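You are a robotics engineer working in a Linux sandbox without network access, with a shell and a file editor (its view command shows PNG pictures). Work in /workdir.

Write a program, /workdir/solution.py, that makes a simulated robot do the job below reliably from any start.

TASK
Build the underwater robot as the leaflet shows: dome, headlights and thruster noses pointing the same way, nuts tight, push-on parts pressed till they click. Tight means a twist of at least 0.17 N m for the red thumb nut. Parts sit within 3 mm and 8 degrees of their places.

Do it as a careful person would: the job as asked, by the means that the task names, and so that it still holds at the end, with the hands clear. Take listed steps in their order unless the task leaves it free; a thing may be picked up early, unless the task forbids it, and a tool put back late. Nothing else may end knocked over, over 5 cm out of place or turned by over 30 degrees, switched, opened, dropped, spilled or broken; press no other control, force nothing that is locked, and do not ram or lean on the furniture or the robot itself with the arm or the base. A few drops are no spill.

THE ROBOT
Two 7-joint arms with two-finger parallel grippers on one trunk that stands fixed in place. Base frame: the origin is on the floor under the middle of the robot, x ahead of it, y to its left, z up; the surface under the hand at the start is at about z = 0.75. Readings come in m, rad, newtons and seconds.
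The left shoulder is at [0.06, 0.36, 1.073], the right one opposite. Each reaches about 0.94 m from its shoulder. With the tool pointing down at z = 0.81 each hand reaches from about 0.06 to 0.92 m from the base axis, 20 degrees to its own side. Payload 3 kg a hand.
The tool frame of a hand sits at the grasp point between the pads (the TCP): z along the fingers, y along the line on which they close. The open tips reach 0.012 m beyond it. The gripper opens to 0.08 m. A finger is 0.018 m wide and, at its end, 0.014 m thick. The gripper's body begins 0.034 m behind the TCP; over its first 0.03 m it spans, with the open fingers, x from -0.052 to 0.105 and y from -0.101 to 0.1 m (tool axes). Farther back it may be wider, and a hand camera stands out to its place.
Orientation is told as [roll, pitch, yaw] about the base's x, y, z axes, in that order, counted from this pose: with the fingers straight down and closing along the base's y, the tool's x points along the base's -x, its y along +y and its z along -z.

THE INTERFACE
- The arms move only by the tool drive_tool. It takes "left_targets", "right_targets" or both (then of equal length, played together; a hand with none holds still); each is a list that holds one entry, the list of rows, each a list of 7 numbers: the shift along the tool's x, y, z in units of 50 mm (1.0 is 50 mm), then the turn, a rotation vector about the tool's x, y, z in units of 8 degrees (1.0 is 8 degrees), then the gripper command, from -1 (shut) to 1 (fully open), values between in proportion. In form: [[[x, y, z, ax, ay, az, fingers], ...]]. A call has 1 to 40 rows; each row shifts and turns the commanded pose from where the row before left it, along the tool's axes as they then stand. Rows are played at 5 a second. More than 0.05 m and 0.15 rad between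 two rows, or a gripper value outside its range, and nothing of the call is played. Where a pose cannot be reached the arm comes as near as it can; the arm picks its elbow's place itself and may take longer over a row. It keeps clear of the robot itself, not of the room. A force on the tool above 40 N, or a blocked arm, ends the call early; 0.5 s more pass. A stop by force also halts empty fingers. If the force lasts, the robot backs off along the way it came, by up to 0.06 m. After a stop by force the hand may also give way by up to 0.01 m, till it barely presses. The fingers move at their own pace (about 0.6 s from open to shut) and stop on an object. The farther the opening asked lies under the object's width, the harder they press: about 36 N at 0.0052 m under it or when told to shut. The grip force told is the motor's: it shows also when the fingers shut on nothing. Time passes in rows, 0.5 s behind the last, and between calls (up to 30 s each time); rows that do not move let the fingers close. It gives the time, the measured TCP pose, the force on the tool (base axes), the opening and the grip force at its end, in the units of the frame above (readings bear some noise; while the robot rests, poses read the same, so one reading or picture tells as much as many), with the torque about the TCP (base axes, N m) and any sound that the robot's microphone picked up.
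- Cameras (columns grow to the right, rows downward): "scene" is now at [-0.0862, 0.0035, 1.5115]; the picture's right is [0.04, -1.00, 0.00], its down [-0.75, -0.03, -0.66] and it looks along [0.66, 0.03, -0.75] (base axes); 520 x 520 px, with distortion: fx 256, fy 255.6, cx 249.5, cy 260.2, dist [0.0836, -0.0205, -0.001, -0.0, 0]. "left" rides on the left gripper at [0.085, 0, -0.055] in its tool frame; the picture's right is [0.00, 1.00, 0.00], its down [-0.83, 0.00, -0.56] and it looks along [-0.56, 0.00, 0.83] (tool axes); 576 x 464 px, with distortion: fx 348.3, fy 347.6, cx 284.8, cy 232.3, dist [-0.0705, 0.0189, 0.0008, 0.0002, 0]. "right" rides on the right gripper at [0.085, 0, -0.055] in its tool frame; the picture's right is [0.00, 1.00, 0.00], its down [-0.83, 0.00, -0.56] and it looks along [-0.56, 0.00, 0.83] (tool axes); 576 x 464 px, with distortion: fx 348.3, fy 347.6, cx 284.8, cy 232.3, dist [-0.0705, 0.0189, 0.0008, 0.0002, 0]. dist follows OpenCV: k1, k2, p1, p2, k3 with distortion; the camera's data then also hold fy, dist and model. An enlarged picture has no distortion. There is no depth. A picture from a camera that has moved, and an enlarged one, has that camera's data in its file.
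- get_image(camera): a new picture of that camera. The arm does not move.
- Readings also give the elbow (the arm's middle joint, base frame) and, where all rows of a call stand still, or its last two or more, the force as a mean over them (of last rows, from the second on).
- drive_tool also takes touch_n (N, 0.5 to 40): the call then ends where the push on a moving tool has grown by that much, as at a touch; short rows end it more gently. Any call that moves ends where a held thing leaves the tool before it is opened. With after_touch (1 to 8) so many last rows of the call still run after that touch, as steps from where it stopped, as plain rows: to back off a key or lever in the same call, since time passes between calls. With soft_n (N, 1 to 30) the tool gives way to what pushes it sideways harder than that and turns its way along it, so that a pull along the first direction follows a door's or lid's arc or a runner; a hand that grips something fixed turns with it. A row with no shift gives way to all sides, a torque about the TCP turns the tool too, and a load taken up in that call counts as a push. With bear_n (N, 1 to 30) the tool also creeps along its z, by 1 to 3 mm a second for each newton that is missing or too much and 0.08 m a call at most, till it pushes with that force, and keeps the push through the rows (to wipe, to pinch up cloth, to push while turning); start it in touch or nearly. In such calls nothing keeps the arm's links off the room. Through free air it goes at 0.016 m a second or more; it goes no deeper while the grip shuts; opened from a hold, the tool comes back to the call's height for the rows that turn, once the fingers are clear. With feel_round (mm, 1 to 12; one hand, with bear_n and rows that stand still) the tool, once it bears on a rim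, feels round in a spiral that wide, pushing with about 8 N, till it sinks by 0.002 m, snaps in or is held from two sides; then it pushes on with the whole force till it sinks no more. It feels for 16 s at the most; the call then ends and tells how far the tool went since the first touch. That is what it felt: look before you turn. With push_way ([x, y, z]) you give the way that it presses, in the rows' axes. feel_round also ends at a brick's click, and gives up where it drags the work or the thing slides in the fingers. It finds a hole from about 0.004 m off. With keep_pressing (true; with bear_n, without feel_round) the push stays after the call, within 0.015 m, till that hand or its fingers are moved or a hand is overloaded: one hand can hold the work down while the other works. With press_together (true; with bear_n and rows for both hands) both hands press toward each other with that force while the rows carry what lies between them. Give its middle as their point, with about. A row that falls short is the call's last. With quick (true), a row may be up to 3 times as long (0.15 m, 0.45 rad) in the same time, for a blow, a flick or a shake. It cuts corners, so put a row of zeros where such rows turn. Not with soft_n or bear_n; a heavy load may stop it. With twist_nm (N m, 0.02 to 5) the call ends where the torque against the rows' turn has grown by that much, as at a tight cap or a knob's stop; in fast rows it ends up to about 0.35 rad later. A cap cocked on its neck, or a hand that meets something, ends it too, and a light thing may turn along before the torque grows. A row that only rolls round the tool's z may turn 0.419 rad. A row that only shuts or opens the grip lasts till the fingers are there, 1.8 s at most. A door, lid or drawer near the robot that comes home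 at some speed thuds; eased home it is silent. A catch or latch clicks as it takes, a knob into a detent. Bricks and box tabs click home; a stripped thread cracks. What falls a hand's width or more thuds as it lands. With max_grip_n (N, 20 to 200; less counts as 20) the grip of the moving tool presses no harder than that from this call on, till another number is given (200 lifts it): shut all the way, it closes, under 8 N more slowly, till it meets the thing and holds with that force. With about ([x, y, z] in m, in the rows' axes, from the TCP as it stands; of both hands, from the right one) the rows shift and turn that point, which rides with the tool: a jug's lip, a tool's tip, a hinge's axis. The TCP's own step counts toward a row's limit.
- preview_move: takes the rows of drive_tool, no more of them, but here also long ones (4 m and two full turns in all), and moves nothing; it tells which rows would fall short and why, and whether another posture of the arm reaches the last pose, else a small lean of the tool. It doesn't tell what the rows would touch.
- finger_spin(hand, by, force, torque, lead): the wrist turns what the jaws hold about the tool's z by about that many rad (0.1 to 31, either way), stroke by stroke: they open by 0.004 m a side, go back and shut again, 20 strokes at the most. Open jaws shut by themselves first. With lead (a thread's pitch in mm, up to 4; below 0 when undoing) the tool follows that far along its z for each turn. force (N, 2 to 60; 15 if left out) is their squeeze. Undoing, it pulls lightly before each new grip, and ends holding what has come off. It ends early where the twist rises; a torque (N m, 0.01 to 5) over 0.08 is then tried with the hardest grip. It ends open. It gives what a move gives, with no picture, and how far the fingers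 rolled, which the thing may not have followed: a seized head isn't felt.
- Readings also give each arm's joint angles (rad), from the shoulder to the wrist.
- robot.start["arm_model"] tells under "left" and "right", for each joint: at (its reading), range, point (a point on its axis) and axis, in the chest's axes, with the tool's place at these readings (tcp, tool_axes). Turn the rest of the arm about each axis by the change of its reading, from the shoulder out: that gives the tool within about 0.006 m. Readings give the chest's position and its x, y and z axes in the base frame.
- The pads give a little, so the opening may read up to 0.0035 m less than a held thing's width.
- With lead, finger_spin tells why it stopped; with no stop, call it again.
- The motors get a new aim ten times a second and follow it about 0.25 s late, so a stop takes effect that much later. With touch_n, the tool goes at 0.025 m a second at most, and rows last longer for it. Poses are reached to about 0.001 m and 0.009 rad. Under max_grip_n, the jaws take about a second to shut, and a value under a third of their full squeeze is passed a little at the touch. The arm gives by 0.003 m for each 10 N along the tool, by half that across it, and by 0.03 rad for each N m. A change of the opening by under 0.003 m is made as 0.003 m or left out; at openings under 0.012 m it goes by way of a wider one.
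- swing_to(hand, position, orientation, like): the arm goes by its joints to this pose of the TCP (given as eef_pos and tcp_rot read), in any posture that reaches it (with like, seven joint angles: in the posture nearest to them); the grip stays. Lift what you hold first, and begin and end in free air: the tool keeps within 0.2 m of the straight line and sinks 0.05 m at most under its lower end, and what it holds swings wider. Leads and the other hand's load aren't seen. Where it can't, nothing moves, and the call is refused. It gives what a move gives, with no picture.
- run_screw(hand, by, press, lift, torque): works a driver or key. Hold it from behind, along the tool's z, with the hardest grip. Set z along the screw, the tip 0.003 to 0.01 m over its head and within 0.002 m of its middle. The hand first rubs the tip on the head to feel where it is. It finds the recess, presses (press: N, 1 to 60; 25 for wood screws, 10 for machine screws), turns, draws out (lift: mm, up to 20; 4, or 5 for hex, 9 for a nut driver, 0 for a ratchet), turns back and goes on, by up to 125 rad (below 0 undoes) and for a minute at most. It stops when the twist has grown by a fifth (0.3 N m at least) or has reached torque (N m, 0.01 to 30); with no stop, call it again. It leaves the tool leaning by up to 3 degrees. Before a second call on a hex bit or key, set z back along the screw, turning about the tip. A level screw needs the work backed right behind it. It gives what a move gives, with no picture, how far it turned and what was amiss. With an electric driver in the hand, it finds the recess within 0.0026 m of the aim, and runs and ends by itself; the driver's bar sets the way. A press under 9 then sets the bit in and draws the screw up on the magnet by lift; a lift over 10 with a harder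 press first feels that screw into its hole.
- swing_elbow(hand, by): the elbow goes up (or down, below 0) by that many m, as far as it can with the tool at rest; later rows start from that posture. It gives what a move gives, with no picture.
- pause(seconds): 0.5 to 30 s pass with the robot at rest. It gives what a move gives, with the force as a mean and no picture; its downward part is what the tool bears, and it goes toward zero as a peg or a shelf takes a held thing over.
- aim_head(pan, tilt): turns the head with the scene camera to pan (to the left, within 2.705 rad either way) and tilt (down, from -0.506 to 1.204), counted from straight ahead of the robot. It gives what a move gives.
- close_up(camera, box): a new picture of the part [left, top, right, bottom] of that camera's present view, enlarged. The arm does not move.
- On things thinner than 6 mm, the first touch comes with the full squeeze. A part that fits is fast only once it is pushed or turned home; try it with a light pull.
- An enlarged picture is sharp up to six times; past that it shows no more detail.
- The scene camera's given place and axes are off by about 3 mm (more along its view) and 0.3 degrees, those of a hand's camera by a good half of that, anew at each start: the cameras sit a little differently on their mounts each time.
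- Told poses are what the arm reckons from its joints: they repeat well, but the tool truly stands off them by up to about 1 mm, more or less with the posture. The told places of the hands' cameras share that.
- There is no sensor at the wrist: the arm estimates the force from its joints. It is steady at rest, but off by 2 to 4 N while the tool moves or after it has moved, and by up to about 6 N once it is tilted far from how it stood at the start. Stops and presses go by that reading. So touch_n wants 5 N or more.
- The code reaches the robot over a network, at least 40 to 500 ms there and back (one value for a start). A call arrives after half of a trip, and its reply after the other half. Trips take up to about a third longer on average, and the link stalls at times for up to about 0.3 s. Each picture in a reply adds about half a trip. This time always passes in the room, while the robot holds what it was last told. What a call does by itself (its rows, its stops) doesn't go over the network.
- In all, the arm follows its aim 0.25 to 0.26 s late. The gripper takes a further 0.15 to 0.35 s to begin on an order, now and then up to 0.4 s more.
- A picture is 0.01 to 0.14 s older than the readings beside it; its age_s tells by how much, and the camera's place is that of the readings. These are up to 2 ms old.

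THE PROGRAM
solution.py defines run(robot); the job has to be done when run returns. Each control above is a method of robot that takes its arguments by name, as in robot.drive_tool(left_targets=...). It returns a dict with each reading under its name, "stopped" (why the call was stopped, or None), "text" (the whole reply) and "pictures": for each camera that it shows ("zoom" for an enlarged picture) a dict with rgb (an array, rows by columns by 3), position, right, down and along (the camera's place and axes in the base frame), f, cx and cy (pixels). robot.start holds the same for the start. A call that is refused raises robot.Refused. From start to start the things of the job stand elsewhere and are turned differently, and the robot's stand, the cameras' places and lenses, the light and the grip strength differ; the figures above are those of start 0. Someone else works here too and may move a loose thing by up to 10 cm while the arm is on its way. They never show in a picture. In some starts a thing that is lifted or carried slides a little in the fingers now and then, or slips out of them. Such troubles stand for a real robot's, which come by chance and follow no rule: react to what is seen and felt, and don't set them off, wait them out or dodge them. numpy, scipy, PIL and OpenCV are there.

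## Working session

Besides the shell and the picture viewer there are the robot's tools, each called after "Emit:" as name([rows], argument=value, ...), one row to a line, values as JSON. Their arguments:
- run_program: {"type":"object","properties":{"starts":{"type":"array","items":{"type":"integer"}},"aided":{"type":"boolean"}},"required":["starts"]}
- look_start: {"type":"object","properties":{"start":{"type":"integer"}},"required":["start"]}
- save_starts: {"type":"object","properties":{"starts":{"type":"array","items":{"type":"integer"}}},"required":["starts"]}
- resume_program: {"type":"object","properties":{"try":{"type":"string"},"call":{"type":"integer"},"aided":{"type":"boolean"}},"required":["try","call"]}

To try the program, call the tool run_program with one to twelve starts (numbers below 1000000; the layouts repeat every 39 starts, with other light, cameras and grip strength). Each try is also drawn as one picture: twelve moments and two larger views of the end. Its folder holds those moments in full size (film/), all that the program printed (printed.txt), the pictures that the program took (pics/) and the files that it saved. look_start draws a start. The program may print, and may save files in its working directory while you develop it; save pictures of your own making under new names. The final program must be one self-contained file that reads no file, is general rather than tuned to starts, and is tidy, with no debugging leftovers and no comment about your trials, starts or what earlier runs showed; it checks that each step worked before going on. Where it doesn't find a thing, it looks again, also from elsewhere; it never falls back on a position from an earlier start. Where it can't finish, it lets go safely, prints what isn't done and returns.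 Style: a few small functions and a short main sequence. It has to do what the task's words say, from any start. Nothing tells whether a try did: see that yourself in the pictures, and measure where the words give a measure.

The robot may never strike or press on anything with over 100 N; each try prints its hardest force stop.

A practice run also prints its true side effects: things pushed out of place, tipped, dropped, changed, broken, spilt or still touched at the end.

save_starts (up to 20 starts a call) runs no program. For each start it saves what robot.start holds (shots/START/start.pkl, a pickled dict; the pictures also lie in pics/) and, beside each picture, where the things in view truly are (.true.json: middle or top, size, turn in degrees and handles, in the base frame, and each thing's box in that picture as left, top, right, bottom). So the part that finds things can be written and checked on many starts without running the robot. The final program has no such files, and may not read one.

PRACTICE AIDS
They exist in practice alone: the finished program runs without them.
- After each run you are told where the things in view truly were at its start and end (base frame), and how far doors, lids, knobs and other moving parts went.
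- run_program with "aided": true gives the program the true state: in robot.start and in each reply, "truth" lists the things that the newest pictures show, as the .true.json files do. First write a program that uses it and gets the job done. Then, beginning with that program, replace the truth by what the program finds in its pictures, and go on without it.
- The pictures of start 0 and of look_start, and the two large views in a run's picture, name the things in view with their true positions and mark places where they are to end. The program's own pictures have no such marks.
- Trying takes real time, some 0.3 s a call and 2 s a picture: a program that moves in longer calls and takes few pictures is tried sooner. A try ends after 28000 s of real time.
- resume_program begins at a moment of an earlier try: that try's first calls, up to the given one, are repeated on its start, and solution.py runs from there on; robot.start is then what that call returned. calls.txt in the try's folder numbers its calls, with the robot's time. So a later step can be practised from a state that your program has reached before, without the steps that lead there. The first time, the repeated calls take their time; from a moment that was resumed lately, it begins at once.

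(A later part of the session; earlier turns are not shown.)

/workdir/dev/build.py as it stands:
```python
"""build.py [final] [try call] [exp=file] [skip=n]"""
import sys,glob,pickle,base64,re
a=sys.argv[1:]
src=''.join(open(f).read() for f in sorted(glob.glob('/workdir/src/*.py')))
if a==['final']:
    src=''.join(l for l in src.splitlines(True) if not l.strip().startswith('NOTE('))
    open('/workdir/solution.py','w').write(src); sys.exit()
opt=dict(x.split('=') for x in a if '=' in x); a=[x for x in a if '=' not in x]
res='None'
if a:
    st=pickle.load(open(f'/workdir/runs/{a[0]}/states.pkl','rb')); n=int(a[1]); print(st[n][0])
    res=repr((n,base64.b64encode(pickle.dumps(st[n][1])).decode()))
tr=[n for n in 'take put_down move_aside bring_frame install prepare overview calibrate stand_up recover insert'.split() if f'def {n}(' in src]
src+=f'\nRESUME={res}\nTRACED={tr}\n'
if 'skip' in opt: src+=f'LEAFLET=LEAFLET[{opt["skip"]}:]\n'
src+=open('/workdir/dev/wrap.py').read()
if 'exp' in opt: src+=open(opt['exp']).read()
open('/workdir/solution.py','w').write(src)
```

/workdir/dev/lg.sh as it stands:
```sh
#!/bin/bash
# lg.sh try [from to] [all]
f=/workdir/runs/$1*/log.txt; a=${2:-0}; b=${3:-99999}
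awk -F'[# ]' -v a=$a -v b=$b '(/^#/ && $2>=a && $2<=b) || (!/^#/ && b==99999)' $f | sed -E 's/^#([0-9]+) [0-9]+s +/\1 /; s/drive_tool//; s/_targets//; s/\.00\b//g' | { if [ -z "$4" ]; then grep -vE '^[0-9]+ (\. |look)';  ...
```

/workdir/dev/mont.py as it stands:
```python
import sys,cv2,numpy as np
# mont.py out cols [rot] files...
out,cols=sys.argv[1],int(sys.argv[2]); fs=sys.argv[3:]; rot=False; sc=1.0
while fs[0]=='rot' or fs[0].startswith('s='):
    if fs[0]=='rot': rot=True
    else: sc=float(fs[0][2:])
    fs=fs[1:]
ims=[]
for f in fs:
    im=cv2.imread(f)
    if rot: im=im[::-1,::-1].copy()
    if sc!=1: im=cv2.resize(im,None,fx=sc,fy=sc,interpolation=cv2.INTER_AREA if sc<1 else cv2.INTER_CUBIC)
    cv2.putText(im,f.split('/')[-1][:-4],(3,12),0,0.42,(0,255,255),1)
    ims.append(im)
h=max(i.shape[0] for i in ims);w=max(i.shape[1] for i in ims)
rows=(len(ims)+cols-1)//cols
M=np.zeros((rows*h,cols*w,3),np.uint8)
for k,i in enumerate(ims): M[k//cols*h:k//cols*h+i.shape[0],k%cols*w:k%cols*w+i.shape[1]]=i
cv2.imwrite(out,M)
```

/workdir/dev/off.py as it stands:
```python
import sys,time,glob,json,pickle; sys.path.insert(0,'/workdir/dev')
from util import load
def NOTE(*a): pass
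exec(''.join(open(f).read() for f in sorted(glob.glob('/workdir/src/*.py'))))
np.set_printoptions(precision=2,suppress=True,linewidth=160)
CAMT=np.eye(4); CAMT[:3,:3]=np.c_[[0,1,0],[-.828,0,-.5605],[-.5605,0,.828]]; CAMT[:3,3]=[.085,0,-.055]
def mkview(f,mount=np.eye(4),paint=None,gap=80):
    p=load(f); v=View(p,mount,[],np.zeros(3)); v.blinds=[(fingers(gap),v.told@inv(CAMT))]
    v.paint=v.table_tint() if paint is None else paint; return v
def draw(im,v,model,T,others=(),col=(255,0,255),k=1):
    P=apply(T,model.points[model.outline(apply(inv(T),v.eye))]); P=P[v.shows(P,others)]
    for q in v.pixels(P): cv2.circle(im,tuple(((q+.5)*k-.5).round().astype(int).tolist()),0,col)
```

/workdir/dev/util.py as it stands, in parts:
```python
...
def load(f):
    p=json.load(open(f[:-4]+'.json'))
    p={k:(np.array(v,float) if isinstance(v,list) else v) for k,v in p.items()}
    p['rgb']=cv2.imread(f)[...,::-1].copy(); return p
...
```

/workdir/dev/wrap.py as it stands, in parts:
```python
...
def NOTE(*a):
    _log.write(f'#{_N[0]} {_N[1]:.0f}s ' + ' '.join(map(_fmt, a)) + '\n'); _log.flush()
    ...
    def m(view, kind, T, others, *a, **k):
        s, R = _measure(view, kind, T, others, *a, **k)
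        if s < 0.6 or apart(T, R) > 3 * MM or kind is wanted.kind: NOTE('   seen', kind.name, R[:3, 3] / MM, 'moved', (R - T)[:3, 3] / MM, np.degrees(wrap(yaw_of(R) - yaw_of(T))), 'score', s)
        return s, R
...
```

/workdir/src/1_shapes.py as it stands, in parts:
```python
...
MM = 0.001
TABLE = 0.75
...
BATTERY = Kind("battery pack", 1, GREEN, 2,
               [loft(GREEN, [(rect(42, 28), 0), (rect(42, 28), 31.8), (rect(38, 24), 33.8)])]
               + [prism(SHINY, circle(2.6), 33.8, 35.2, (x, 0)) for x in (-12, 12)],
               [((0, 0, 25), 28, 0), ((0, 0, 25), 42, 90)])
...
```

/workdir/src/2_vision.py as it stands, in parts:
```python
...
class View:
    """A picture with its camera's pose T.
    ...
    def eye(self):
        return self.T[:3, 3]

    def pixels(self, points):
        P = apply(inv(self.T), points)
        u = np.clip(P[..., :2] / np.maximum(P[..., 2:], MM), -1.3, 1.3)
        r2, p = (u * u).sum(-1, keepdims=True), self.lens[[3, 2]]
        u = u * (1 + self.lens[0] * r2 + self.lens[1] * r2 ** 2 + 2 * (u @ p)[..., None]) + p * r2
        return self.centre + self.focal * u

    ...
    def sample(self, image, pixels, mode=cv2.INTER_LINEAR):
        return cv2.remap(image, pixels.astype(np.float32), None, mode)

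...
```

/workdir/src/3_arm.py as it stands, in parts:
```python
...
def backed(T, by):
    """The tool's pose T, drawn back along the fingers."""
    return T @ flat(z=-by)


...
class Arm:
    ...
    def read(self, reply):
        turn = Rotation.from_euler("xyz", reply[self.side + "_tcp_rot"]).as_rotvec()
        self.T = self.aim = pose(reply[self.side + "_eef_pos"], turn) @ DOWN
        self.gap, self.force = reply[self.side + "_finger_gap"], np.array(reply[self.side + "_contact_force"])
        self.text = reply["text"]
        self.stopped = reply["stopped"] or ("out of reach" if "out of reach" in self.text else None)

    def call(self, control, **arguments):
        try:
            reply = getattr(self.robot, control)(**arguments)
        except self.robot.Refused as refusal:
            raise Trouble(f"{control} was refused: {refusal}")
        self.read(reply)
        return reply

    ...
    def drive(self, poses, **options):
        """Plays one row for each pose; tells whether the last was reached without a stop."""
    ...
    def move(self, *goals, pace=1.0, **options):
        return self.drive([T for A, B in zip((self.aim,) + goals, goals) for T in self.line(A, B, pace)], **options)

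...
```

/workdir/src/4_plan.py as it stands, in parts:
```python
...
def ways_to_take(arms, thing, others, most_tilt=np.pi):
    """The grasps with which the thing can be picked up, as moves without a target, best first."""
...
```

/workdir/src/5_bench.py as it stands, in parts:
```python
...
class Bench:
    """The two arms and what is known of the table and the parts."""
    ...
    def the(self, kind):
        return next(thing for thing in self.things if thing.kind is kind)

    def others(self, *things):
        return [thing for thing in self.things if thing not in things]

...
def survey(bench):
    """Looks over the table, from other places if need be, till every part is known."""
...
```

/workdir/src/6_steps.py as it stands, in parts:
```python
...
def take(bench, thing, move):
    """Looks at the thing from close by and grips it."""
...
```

View /tmp/m.png

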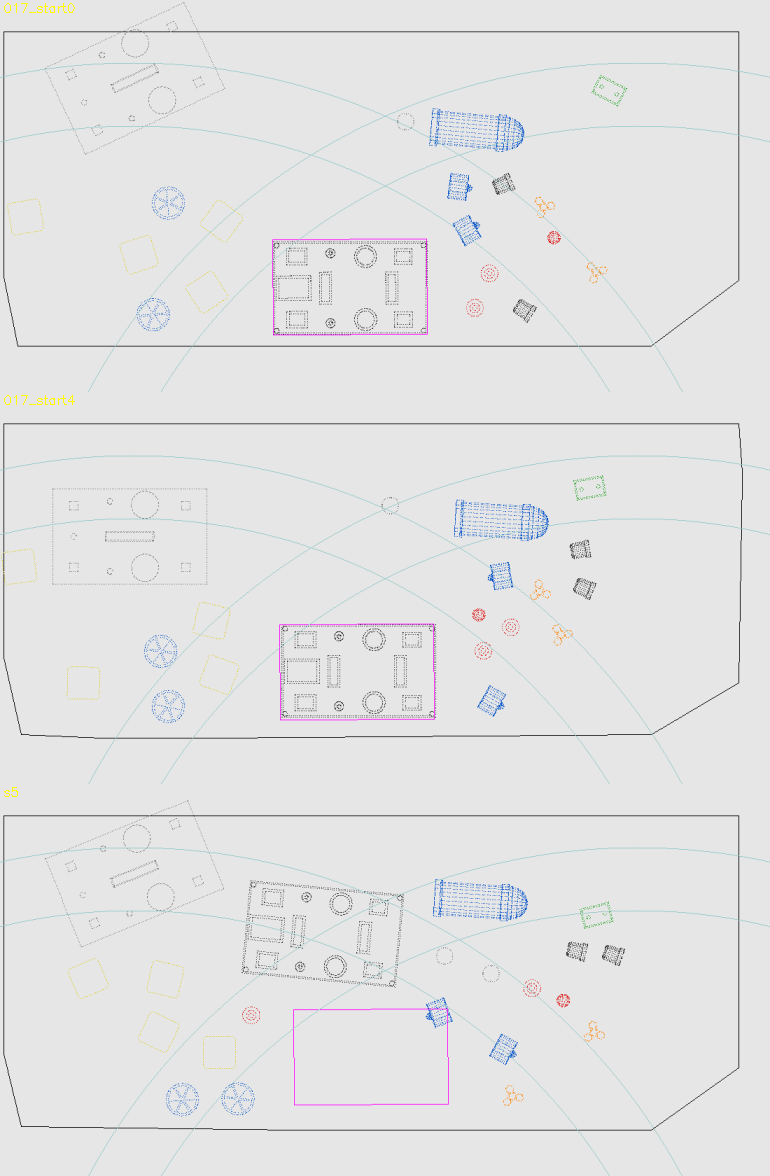

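```bash
cd /workdir; python3 - <<'EOF'
import json,numpy as np,glob
print(json.dumps(json.load(open('shots/0/pics/000_scene.true.json')))[:600])
from collections import defaultdict
D=defaultdict(list)
for n in range(20):
    seen={}
    for f in glob.glob(f'shots/{n}/pics/*.true.json'):
        j=json.load(open(f)); 
        L=j if isinstance(j,list) else j.get('things',j)
        for t in L:
            p=t.get('middle') or t.get('top'); seen[(t['name'],tuple(p))]=t
    for (name,p),t in seen.items():
        d=min(np.hypot(p[0]-.06,p[1]-s*.36) for s in(1,-1)); D[name].append((round(d,3),n,round(p[0],2),round(p[1],2)))
for k,v in D.items(): print(k,len(v),sorted(v)[::-1][:6])
EOF
```

```text
{"time_s": 0.0, "things": [{"name": "vehicle frame", "centre": [0.756, 0.061, 0.794], "size": [0.22, 0.132, 0.089], "yaw": -90.0, "tilt": 0, "foot_top_z": [0.75, 0.839], "box": [216, 204, 270, 239]}, {"name": "pressure hull", "centre": [0.854, -0.133, 0.779], "size": [0.133, 0.052, 0.057], "yaw": -95.0, "tilt": 0, "foot_top_z": [0.75, 0.807], "box": [272, 202, 304, 218]}, {"name": "vehicle deck", "centre": [0.926, 0.358, 0.767], "size": [0.22, 0.136, 0.034], "yaw": -64.0, "tilt": 0, "foot_top_z": [0.75, 0.784], "box": [158, 189, 211, 217]}, {"name": "ballast weight", "centre": [0.867, -0.03, 0Traceback (most recent call last):
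  File "<stdin>", line 11, in <module>
TypeError: 'NoneType' object is not iterable
```

```bash
cd /workdir; python3 - <<'EOF'
import json,numpy as np,glob
from collections import defaultdict
D=defaultdict(list)
for n in range(20):
    seen={}
    for f in glob.glob(f'shots/{n}/pics/*.true.json'):
        for t in json.load(open(f))['things']: seen[(t['name'],tuple(t['centre']))]=t
    for (name,p),t in seen.items():
        d=min(np.hypot(p[0]-.06,p[1]-s*.36) for s in(1,-1)); D[name].append((float(round(d,3)),n,round(p[0],2),round(p[1],2)))
for k,v in D.items(): print(k,len(v),sorted(v)[::-1][:7])
EOF
```

```text
vehicle frame 20 [(0.812, 7, 0.82, 0.09), (0.811, 5, 0.82, 0.09), (0.806, 19, 0.81, 0.08), (0.803, 6, 0.82, 0.1), (0.8, 10, 0.81, 0.07), (0.791, 14, 0.8, 0.09), (0.791, 3, 0.8, 0.07)]
pressure hull 20 [(0.89, 14, 0.92, -0.12), (0.881, 9, 0.93, -0.2), (0.879, 2, 0.89, -0.07), (0.877, 8, 0.91, -0.14), (0.866, 1, 0.91, -0.2), (0.86, 18, 0.9, -0.2), (0.851, 13, 0.89, -0.16)]
vehicle deck 20 [(0.866, 0, 0.93, 0.36), (0.853, 3, 0.91, 0.34), (0.849, 5, 0.91, 0.36), (0.823, 13, 0.88, 0.33), (0.822, 11, 0.88, 0.36), (0.819, 10, 0.88, 0.38), (0.807, 15, 0.87, 0.38)]
ballast weight 40 [(0.891, 4, 0.88, -0.01), (0.872, 0, 0.87, -0.03), (0.831, 9, 0.84, -0.08), (0.804, 8, 0.81, -0.08), (0.793, 17, 0.81, -0.1), (0.787, 11, 0.79, -0.07), (0.784, 5, 0.8, -0.09)]
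battery pack 20 [(0.853, 0, 0.91, -0.32), (0.847, 4, 0.9, -0.29), (0.831, 9, 0.89, -0.31), (0.804, 18, 0.86, -0.3), (0.801, 17, 0.86, -0.31), (0.796, 5, 0.85, -0.3), (0.795, 16, 0.85, -0.26)]
thruster 40 [(0.789, 2, 0.83, -0.19), (0.764, 18, 0.8, -0.17), (0.758, 2, 0.78, -0.11), (0.757, 0, 0.77, -0.11), (0.751, 16, 0.78, -0.14), (0.742, 4, 0.78, -0.17), (0.733, 7, 0.76, -0.16)]
headlight 40 [(0.792, 19, 0.84, -0.25), (0.782, 13, 0.84, -0.33), (0.777, 8, 0.8, -0.13), (0.758, 4, 0.81, -0.28), (0.748, 5, 0.8, -0.28), (0.742, 0, 0.78, -0.17), (0.74, 18, 0.8, -0.29)]
red thumb nut 40 [(0.744, 9, 0.74, -0.06), (0.733, 14, 0.76, -0.16), (0.724, 5, 0.7, 0.03), (0.722, 7, 0.77, -0.22), (0.718, 1, 0.72, -0.07), (0.711, 12, 0.73, -0.13), (0.705, 5, 0.75, -0.21)]
propeller 20 [(0.706, 4, 0.75, -0.22), (0.705, 18, 0.74, -0.19), (0.698, 0, 0.75, -0.23), (0.677, 1, 0.7, -0.15), (0.663, 14, 0.69, -0.17), (0.652, 16, 0.71, -0.27), (0.646, 13, 0.69, -0.22)]
propeller guard 20 [(0.663, 7, 0.69, 0.17), (0.644, 14, 0.67, 0.17), (0.641, 18, 0.67, 0.15), (0.64, 4, 0.67, 0.16), (0.637, 10, 0.67, 0.16), (0.637, 3, 0.67, 0.17), (0.628, 15, 0.66, 0.18)]
float 40 [(0.734, 3, 0.79, 0.26), (0.718, 3, 0.78, 0.37), (0.676, 11, 0.73, 0.24), (0.676, 0, 0.72, 0.23), (0.669, 10, 0.72, 0.28), (0.669, 8, 0.72, 0.25), (0.662, 4, 0.71, 0.24)]
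```

```bash
cd /workdir; grep -E "^#(37[6-9]|38[0-6]) " runs/017_start2/log.txt | grep " \. " | cut -c1-330 | sed -E 's/q \[[^]]*\]//'; echo;  grep -E "^#(39[5-9]|40[0-4]) " runs/017_start1/log.txt | grep " \. " | cut -c1-400 | sed -E 's/q \[[^]]*\]//'; W=200 dev/lg.sh 017_start2 243 262 | head -8; W=200 dev/lg.sh 017_start0 92 110 | head -8
```

```text
#377 962s    . drive_tool {'right_targets': 2} [696.30 -14.60 865.80] [-0.29 -0.11 75.40] gap 11.40 F [0.10 1.00 -0.40]   
#378 963s    . pause {'seconds': 0.6} [696.40 -14.50 866.00] [-0.29 -0.11 75.40] gap 11.40 F [0.50 1.10 -0.40]   
#379 966s    . drive_tool {'right_targets': 9, 'touch_n': 8} [696.70 -14.10 857.10] [-0.29 -0.11 75.40] gap 11.40 F [0.50 0.40 -0.30]  STOP row 9 (right hand): the force on the tool changed by as much as was asked 
#380 968s    . drive_tool {'right_targets': 5, 'bear_n': 20} [696.70 -13.80 855.20] [-0.69 -0.46 75.00] gap 11.40 F [-6.10 -3.60 18.10]   heard: snap
#381 969s    . drive_tool {'right_targets': 1} [697.20 -13.90 855.00] [-0.69 -0.46 75.11] gap 16.50 F [0.20 0.50 -0.40]   
#382 971s    . drive_tool {'right_targets': 3} [695.80 -14.20 863.60] [-0.40 0.11 75.11] gap 16.50 F [0.60 1.90 -0.90]   
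#383 972s    . drive_tool {'right_targets': 1} [696.00 -14.00 894.30] [-0.57 0.00 75.11] gap 16.50 F [1.40 1.00 -2.20]   
#384 973s    . pause {'seconds': 0.6} [696.10 -14.10 894.40] [-0.57 0.00 75.11] gap 16.50 F [1.70 0.80 -1.40]   
#386 976s    . drive_tool {'right_targets': 10} [665.30 -219.20 816.90] [0.11 0.11 65.32] gap 20.50 F [-0.50 0.80 -0.40]   

#395 1058s    . drive_tool {'right_targets': 2} [674.90 28.40 865.10] [-0.69 0.23 76.20] gap 11.20 F [0.20 0.70 -0.90]   
#396 1059s    . pause {'seconds': 0.6} [674.90 28.40 865.50] [-0.69 0.23 76.20] gap 11.20 F [0.30 0.90 -0.80]   
#397 1062s    . drive_tool {'right_targets': 9, 'touch_n': 8} [675.80 28.00 856.00] [-0.52 0.11 76.60] gap 11.20 F [0.50 -0.70 5.40]   
#398 1064s    . drive_tool {'right_targets': 5, 'bear_n': 20} [676.00 28.00 854.60] [-0.57 0.00 76.72] gap 11.20 F [-5.60 -4.60 19.60]   heard: snap
#399 1066s    . drive_tool {'right_targets': 1} [675.90 27.90 854.70] [-0.57 -0.11 76.72] gap 16.30 F [-0.20 0.20 -1.10]   
#400 1067s    . drive_tool {'right_targets': 3} [675.00 28.10 862.20] [-0.40 0.40 76.72] gap 16.30 F [0.10 0.10 -1.40]   
#401 1068s    . drive_tool {'right_targets': 1} [675.20 27.90 892.80] [-0.40 0.40 76.72] gap 16.30 F [0.70 0.00 -1.80]   
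#402 1070s    . pause {'seconds': 0.6} [675.10 28.10 892.90] [-0.40 0.40 76.72] gap 16.30 F [0.80 0.00 -1.20]   
#404 1073s    . drive_tool {'right_targets': 9} [701.60 -148.60 815.40] [-0.11 0.11 101.30] gap 20.20 F [-0.50 -0.10 -0.80]   
243 seen pressure hull [882.68 -54.82 750] moved [0 0 0] 0 score 0
243 TROUBLE a pressure hull is not where it was
243 > overview
257 > install pressure hull[12.05 0]
257 > move_aside pressure hull@[849.05 -58.63 750]-70.39
257 > take pressure hull@[849.05 -58.63 750]-70.39 right cost 4.0 tilt 28 rank 3 to [780 -260 750]
262 seen pressure hull [850.24 -59.61 750] moved [1.19 -0.98 0] 0.23 score 0.92
92 seen propeller guard [633.79 92.80 750] moved [0 0 0] 0 score 0
92 TROUBLE a propeller guard is not where it was
92 > overview
108 > prepare
108 > move_aside propeller guard@[617.30 144.96 750]4.72
108 > take propeller guard@[617.30 144.96 750]4.72 left cost 0.2 tilt 0 rank 0 to [750 310 750]
```

```bash
cd /workdir; cat > /tmp/e1.py <<'EOF'
def EXPERIMENT(robot):
    bench = Bench(robot); arm = bench.arms[0]
    survey(bench)
    thing = bench.the(BATTERY)
    way = ways_to_take(bench.arms, thing, bench.others(thing), 0.01)[0]
    take(bench, thing, way._replace(target=thing.T)); arm = way.arm
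    for variant in range(4):
        NOTE('variant', variant)
        arm.drive([arm.aim] * 5, bear_n=20, **({'push_way': [0, 0, 1]} if variant == 3 else {}))
        if variant == 0: NOTE(arm.text)
        arm.call('pause', seconds=0.6)
        if variant == 0:
            arm.drive([arm.aim]); arm.drive([backed(arm.aim, 0.1 * MM)]); arm.drive([backed(arm.aim, 3 * MM)])
        if variant == 1:
            arm.drive([backed(arm.aim, 0.5 * MM)], touch_n=5); arm.drive([backed(arm.aim, 3 * MM)])
        if variant >= 2:
            arm.drive([arm.aim] * 3, bear_n=4); arm.call('pause', seconds=0.6); arm.drive([backed(arm.aim, 3 * MM)])
        arm.drive([backed(arm.aim, 15 * MM)]); arm.read(arm.call('pause', seconds=0.6))
        arm.move(backed(arm.aim, -25 * MM), pace=0.1, touch_n=6)
EOF
python3 dev/build.py exp=/tmp/e1.py
```

```text
(no output)
```

Emit:
run_program(starts=[1])

```text
start 1: the program ran to its end; ended at 132 s after 55 calls; force stops 0; side effects: rov battery is still touched; picture: runs/018_start1/film.png
truly, at the start (base frame, m): vehicle frame middle [0.783, 0.077, 0.794], turned -89.0 degrees; pressure hull middle [0.911, -0.199, 0.779], turned -66.0 degrees; vehicle deck middle [0.816, 0.356, 0.767], turned -94.0 degrees; ballast weight middle [0.776, -0.068, 0.764], turned -103.0 degrees; ballast weight middle [0.795, -0.14, 0.764], turned -96.0 degrees; battery pack middle [0.796, -0.293, 0.768], turned -107.0 degrees; thruster middle [0.666, 0.005, 0.774], turned -127.0 degrees; headlight middle [0.714, -0.222, 0.769], turned -125.0 degrees; red thumb nut middle [0.658, -0.082, 0.757], turned -75.0 degrees; propeller middle [0.704, -0.15, 0.759], turned -81.0 degrees; propeller guard middle [0.616, 0.165, 0.764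], turned -110.0 degrees; float middle [0.684, 0.243, 0.766], turned -88.0 degrees; float middle [0.598, 0.293, 0.766], turned -105.0 degrees; thruster middle [0.6, -0.138, 0.774], turned -85.0 degrees; headlight middle [0.599, -0.228, 0.769], turned -90.0 degrees; red thumb nut middle [0.718, -0.073, 0.757], turned -116.0 degrees
truly, at the end (base frame, m): vehicle frame middle [0.783, 0.077, 0.794], turned -89.0 degrees; pressure hull middle [0.911, -0.199, 0.779], turned -66.0 degrees; vehicle deck middle [0.816, 0.356, 0.767], turned -94.0 degrees; ballast weight middle [0.776, -0.068, 0.764], turned -103.0 degrees; ballast weight middle [0.795, -0.14, 0.764], turned -96.0 degrees; battery pack middle [0.799, -0.292, 0.768], turned -107.0 degrees; thruster middle [0.666, 0.005, 0.774], turned -127.0 degrees; headlight middle [0.714, -0.222, 0.769], turned -125.0 degrees; red thumb nut middle [0.658, -0.082, 0.757], turned -75.0 degrees; propeller middle [0.704, -0.15, 0.759], turned -81.0 degrees; propeller guard middle [0.616, 0.165, 0.764], turned -110.0 degrees; float middle [0.684, 0.243, 0.766], turned -88.0 degrees; float middle [0.598, 0.293, 0.766], turned -105.0 degrees; thruster middle [0.6, -0.138, 0.774], turned -85.0 degrees; headlight middle [0.599, -0.228, 0.769], turned -90.0 degrees; red thumb nut middle [0.718, -0.073, 0.757], turned -116.0 degrees
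```

```bash
cd /workdir; tail -n +28 runs/018_start1/log.txt | sed -E 's/q \[[^]]*\]//; s/drive_tool//' | cut -c1-220 | grep -v "^left_\|^chest\|^head"
```

```text
#24 89s variant 0
#25 91s    .  {'right_targets': 5, 'bear_n': 20} [799.00 -291.60 782.00] [0.11 0.11 72.88] gap 27.50 F [-6.40 -2.10 19.60]   
#25 91s clock: 90.9
right_eef_pos: [0.799, -0.2916, 0.782]
right_tcp_rot: [0.002, 0.002, 1.272]
right_contact_force: [-6.4, -2.1, 19.6]
right_mean force: [-5.36, -1.81, 16.06]
right_torque: [0.19, 0.35, 0.09]
right_finger_gap: 0.0275
right_gripper_force: 30.8
right_joint angles: [-0.044, 1.005, 0.188, 1.283, -0.209, 0.874, -1.079]
right_elbow: [0.3711, -0.3581, 1.174]
right joints allow a turn about the tool's z of: [3.491, -2.793]
#26 92s    . pause {'seconds': 0.6} [799.40 -291.50 782.00] [0.00 0.11 72.88] gap 27.50 F [-4.70 -1.90 19.30]   
#27 93s    .  {'right_targets': 1} [799.70 -291.80 782.30] [0.00 0.11 72.88] gap 27.50 F [-4.00 -1.90 19.00]   
#28 94s    .  {'right_targets': 1} [799.90 -291.70 782.40] [-0.23 0.00 72.88] gap 27.50 F [-2.20 -0.60 18.90]   
#29 95s    .  {'right_targets': 1} [799.80 -291.70 782.40] [-0.29 0.00 72.82] gap 27.50 F [0.60 -0.20 13.30]   
#30 96s    .  {'right_targets': 1} [797.00 -292.20 787.30] [0.00 0.11 72.88] gap 27.50 F [0.70 -0.30 -1.90]   
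#31 98s    . pause {'seconds': 0.6} [797.20 -292.00 788.20] [0.00 0.11 72.88] gap 27.50 F [-0.10 -0.10 -2.20]   
#32 99s    .  {'right_targets': 6, 'touch_n': 6} [797.30 -292.10 782.30] [0.00 0.11 72.88] gap 27.50 F [0.80 0.00 -0.70]  STOP row 3 (right hand): the force on the tool changed by as much as was asked 
#32 99s variant 1
#33 101s    .  {'right_targets': 5, 'bear_n': 20} [798.90 -291.90 782.20] [0.00 0.11 72.88] gap 27.50 F [-3.90 -0.60 18.60]   
#34 102s    . pause {'seconds': 0.6} [799.20 -291.80 782.20] [-0.11 0.11 72.88] gap 27.50 F [-3.40 -1.80 18.60]   
#35 104s    .  {'right_targets': 1, 'touch_n': 5} [799.50 -291.70 782.30] [0.00 0.11 72.88] gap 27.50 F [-2.10 -1.10 -0.70]  STOP row 1 (right hand): the force on the tool changed by as much as was asked 
#36 105s    .  {'right_targets': 1} [799.50 -291.90 785.10] [0.00 0.11 72.88] gap 27.50 F [-0.90 0.90 -2.30]   
#37 106s    .  {'right_targets': 1} [799.50 -291.90 799.80] [0.00 0.11 72.88] gap 27.50 F [-0.40 -0.90 -3.10]   
#38 107s    . pause {'seconds': 0.6} [799.70 -291.80 800.20] [0.00 0.11 72.88] gap 27.50 F [-0.10 -0.50 -2.90]   
#39 109s    .  {'right_targets': 6, 'touch_n': 6} [800.00 -291.90 782.20] [0.00 0.11 72.88] gap 27.50 F [-0.40 0.50 -1.00]  STOP row 6 (right hand): the force on the tool changed by as much as was asked 
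#39 109s variant 2
#40 111s    .  {'right_targets': 5, 'bear_n': 20} [801.40 -291.50 782.10] [0.11 0.11 72.88] gap 27.50 F [-6.60 0.30 18.60]   
#41 112s    . pause {'seconds': 0.6} [801.80 -291.40 782.10] [0.00 0.11 72.88] gap 27.50 F [-5.10 0.40 18.20]   
#42 114s    .  {'right_targets': 3, 'bear_n': 4} [801.40 -291.50 782.20] [-0.17 0.00 72.94] gap 27.50 F [1.60 1.00 5.80]   
#43 115s    . pause {'seconds': 0.6} [801.30 -291.50 782.20] [-0.17 0.00 72.82] gap 27.50 F [1.10 0.80 6.00]   
#44 116s    .  {'right_targets': 1} [799.60 -291.90 782.30] [0.00 0.11 72.88] gap 27.50 F [-0.90 -0.20 -1.10]   
#45 117s    .  {'right_targets': 1} [799.20 -292.00 796.20] [0.00 0.11 72.88] gap 27.50 F [-1.20 0.70 -2.40]   
#46 118s    . pause {'seconds': 0.6} [799.30 -291.90 796.20] [0.00 0.11 72.88] gap 27.50 F [-1.00 0.40 -2.10]   
#47 120s    .  {'right_targets': 6, 'touch_n': 6} [799.80 -291.90 782.30] [0.00 0.11 72.88] gap 27.50 F [-0.30 0.10 -0.60]  STOP row 6 (right hand): the force on the tool changed by as much as was asked 
#47 120s variant 3
#48 122s    .  {'right_targets': 5, 'bear_n': 20, 'push_way': [0, 0, 1]} [801.40 -291.90 782.30] [0.00 0.11 72.88] gap 27.50 F [-6.70 -0.60 18.90]   
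#49 124s    . pause {'seconds': 0.6} [801.80 -291.90 782.30] [0.00 0.11 72.88] gap 27.50 F [-5.30 -0.60 18.50]   
#50 125s    .  {'right_targets': 3, 'bear_n': 4} [800.90 -291.70 782.30] [-0.17 0.00 72.94] gap 27.50 F [0.70 0.50 3.50]   
#51 126s    . pause {'seconds': 0.6} [800.80 -291.80 782.30] [-0.11 0.00 72.77] gap 27.50 F [0.30 0.20 3.70]   
#52 127s    .  {'right_targets': 1} [799.50 -292.20 782.20] [0.00 0.11 72.88] gap 27.50 F [0.10 0.60 -1.70]   
#53 128s    .  {'right_targets': 1} [799.50 -291.40 796.80] [0.00 0.11 72.88] gap 27.50 F [-1.00 0.40 -0.50]   
#54 130s    . pause {'seconds': 0.6} [799.60 -291.40 796.80] [0.00 0.11 72.88] gap 27.50 F [-1.20 0.20 -0.90]   
#55 132s    .  {'right_targets': 6, 'touch_n': 6} [799.80 -291.40 782.40] [0.00 0.11 72.88] gap 27.50 F [0.60 1.20 0.00]  STOP row 5 (right hand): the force on the tool changed by as much as was asked 
#55 132s cpu 36.15
```

```bash
cd /workdir; for s in 1 2 3; do grep -B2 "finger_spin" runs/017_start$s/log.txt | grep " \. " | sed -E "s/q \[[^]]*\]//; s/drive_tool//; s/\{'hand[^}]*\}//" | cut -c1-330; echo; done; python3 dev/mont.py /tmp/m.png 5 s=0.5 $(for n in 0 1 2 3 4 5 6 7 8 9 10 11 12 13 14 15 16 17 18 19; do echo shots/$n/pics/000_scene.png; done)
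```

```text
#357 677s    .  {'right_targets': 10, 'touch_n': 8} [679.90 78.90 858.10] [-0.29 -2.58 61.19] gap 23.00 F [0.70 0.10 0.90]  STOP row 8 (right hand): the force on the tool changed by as much as was asked 
#358 740s    . finger_spin  [680.30 79.40 856.00] [1.83 1.20 -69.39] gap 36.00 F [0.20 0.70 -0.90]   fingers rolled: 17.977 | strokes: 7
#359 803s    . finger_spin  [680.40 79.70 853.20] [1.60 0.80 -70.02] gap 36.00 F [0.00 0.70 -1.00]   fingers rolled: 15.708 | strokes: 6
#360 847s    . finger_spin  [680.00 79.30 853.30] [-0.80 -1.60 58.67] gap 36.00 F [0.80 0.30 -1.90]  STOP t the wrist rose to the torque asked for fingers rolled: 4.817 | strokes: 5
#377 874s    .  {'right_targets': 10, 'touch_n': 8} [580.90 77.80 854.70] [-0.40 0.11 121.01] gap 23.50 F [1.80 1.30 -0.90]  STOP row 9 (right hand): the force on the tool changed by as much as was asked 
#378 939s    . finger_spin  [580.30 78.40 852.10] [-0.17 -0.29 -79.41] gap 37.60 F [-0.50 0.70 -1.00]   fingers rolled: 19.199 | strokes: 7
#379 1000s    . finger_spin  [580.40 79.00 848.50] [-0.29 0.29 -79.58] gap 37.20 F [-0.50 -0.10 -0.80]   fingers rolled: 15.708 | strokes: 6
#380 1035s    . finger_spin  [580.10 78.90 848.20] [0.06 0.23 82.91] gap 36.40 F [-1.10 -0.70 -0.50]  STOP t the wrist rose to the torque asked for fingers rolled: 3.211 | strokes: 4

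#324 578s    .  {'right_targets': 10, 'touch_n': 8} [699.90 37.40 854.30] [-0.23 0.11 59.70] gap 23.30 F [1.40 2.50 -1.50]  STOP row 10 (right hand): the force on the tool changed by as much as was asked 
#325 641s    . finger_spin  [700.00 37.90 851.20] [-0.52 -0.11 -80.33] gap 37.20 F [1.00 0.50 -0.90]   fingers rolled: 18.151 | strokes: 7
#326 703s    . finger_spin  [700.30 38.30 848.00] [-0.57 0.52 -80.73] gap 36.30 F [-0.20 1.40 -0.20]   fingers rolled: 15.708 | strokes: 6
#327 737s    . finger_spin  [700.90 36.60 847.40] [0.80 -0.23 99.87] gap 36.30 F [1.70 0.40 -0.90]  STOP t the wrist rose to the torque asked for fingers rolled: 4.102 | strokes: 4
#359 783s    .  {'right_targets': 10, 'touch_n': 8} [601.00 35.50 854.00] [-0.17 0.00 120.09] gap 23.10 F [0.70 1.00 0.50]  STOP row 7 (right hand): the force on the tool changed by as much as was asked 
#360 847s    . finger_spin  [600.20 37.30 851.80] [-0.40 -0.40 -90.24] gap 36.30 F [0.10 0.60 -0.60]   fingers rolled: 19.373 | strokes: 7
#361 908s    . finger_spin  [600.70 36.90 850.80] [-0.97 -0.29 -90.93] gap 36.30 F [0.30 0.20 0.00]   fingers rolled: 15.708 | strokes: 6
#362 941s    . finger_spin  [600.00 37.00 850.80] [0.17 0.69 27.50] gap 37.20 F [0.20 1.50 -1.60]  STOP t the wrist rose to the torque asked for fingers rolled: 2.356 | strokes: 4

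#327 547s    .  {'right_targets': 10, 'touch_n': 8} [701.20 55.50 854.20] [0.23 -0.11 59.87] gap 23.40 F [0.80 0.00 1.00]  STOP row 8 (right hand): the force on the tool changed by as much as was asked 
#328 610s    . finger_spin  [701.20 56.00 851.80] [0.69 0.23 -71.39] gap 37.20 F [1.20 0.10 -2.30]   fingers rolled: 17.977 | strokes: 7
#329 672s    . finger_spin  [701.30 56.10 850.40] [0.69 0.11 -72.19] gap 36.20 F [0.00 -0.60 0.10]   fingers rolled: 15.708 | strokes: 6
#330 706s    . finger_spin  [701.30 55.10 849.80] [-0.57 -0.40 100.90] gap 36.20 F [1.40 -0.20 -1.60]  STOP t the wrist rose to the torque asked for fingers rolled: 4.102 | strokes: 4
#347 728s    .  {'right_targets': 10, 'touch_n': 8} [602.50 55.60 854.70] [-0.29 0.17 119.40] gap 23.20 F [-0.20 1.00 -1.90]  STOP row 7 (right hand): the force on the tool changed by as much as was asked 
#348 792s    . finger_spin  [601.10 58.10 852.60] [-0.63 0.57 -90.87] gap 36.20 F [0.60 -0.30 -2.30]   fingers rolled: 19.373 | strokes: 7
#349 854s    . finger_spin  [601.00 57.50 850.50] [0.29 0.80 -81.59] gap 36.20 F [0.60 1.60 -0.80]   fingers rolled: 15.533 | strokes: 6
#350 887s    . finger_spin  [600.70 57.20 850.30] [0.00 -1.32 86.92] gap 36.20 F [0.10 0.20 -0.30]  STOP t the wrist rose to the torque asked for fingers rolled: 3.211 | strokes: 4
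```

```bash
cd /workdir; python3 - <<'EOF'
import cv2,numpy as np
exec(open('dev/off.py').read())
ims=[]
for n in range(20):
    v=View(load(f'shots/{n}/pics/000_scene.png'),np.eye(4),[],np.zeros(3))
    g=np.dstack(np.meshgrid(np.arange(0.7,-0.6,-0.004),np.arange(1.1,0.5,-0.004),[TABLE]))[...,[1,0,2]]
    im=v.sample(v.image,v.pixels(g))[...,::-1].astype(np.uint8).copy()
    cv2.rectangle(im,(int((0.7-0.55)/.004),int((1.1-.86)/.004)),(int((0.7+0.5)/.004),int((1.1-.54)/.004)),(255,0,255))
    ims.append(im)
cv2.imwrite('/tmp/m.png',np.vstack([np.hstack(ims[i:i+4]) for i in range(0,20,4)]))
EOF
```

```text
(no output)
```

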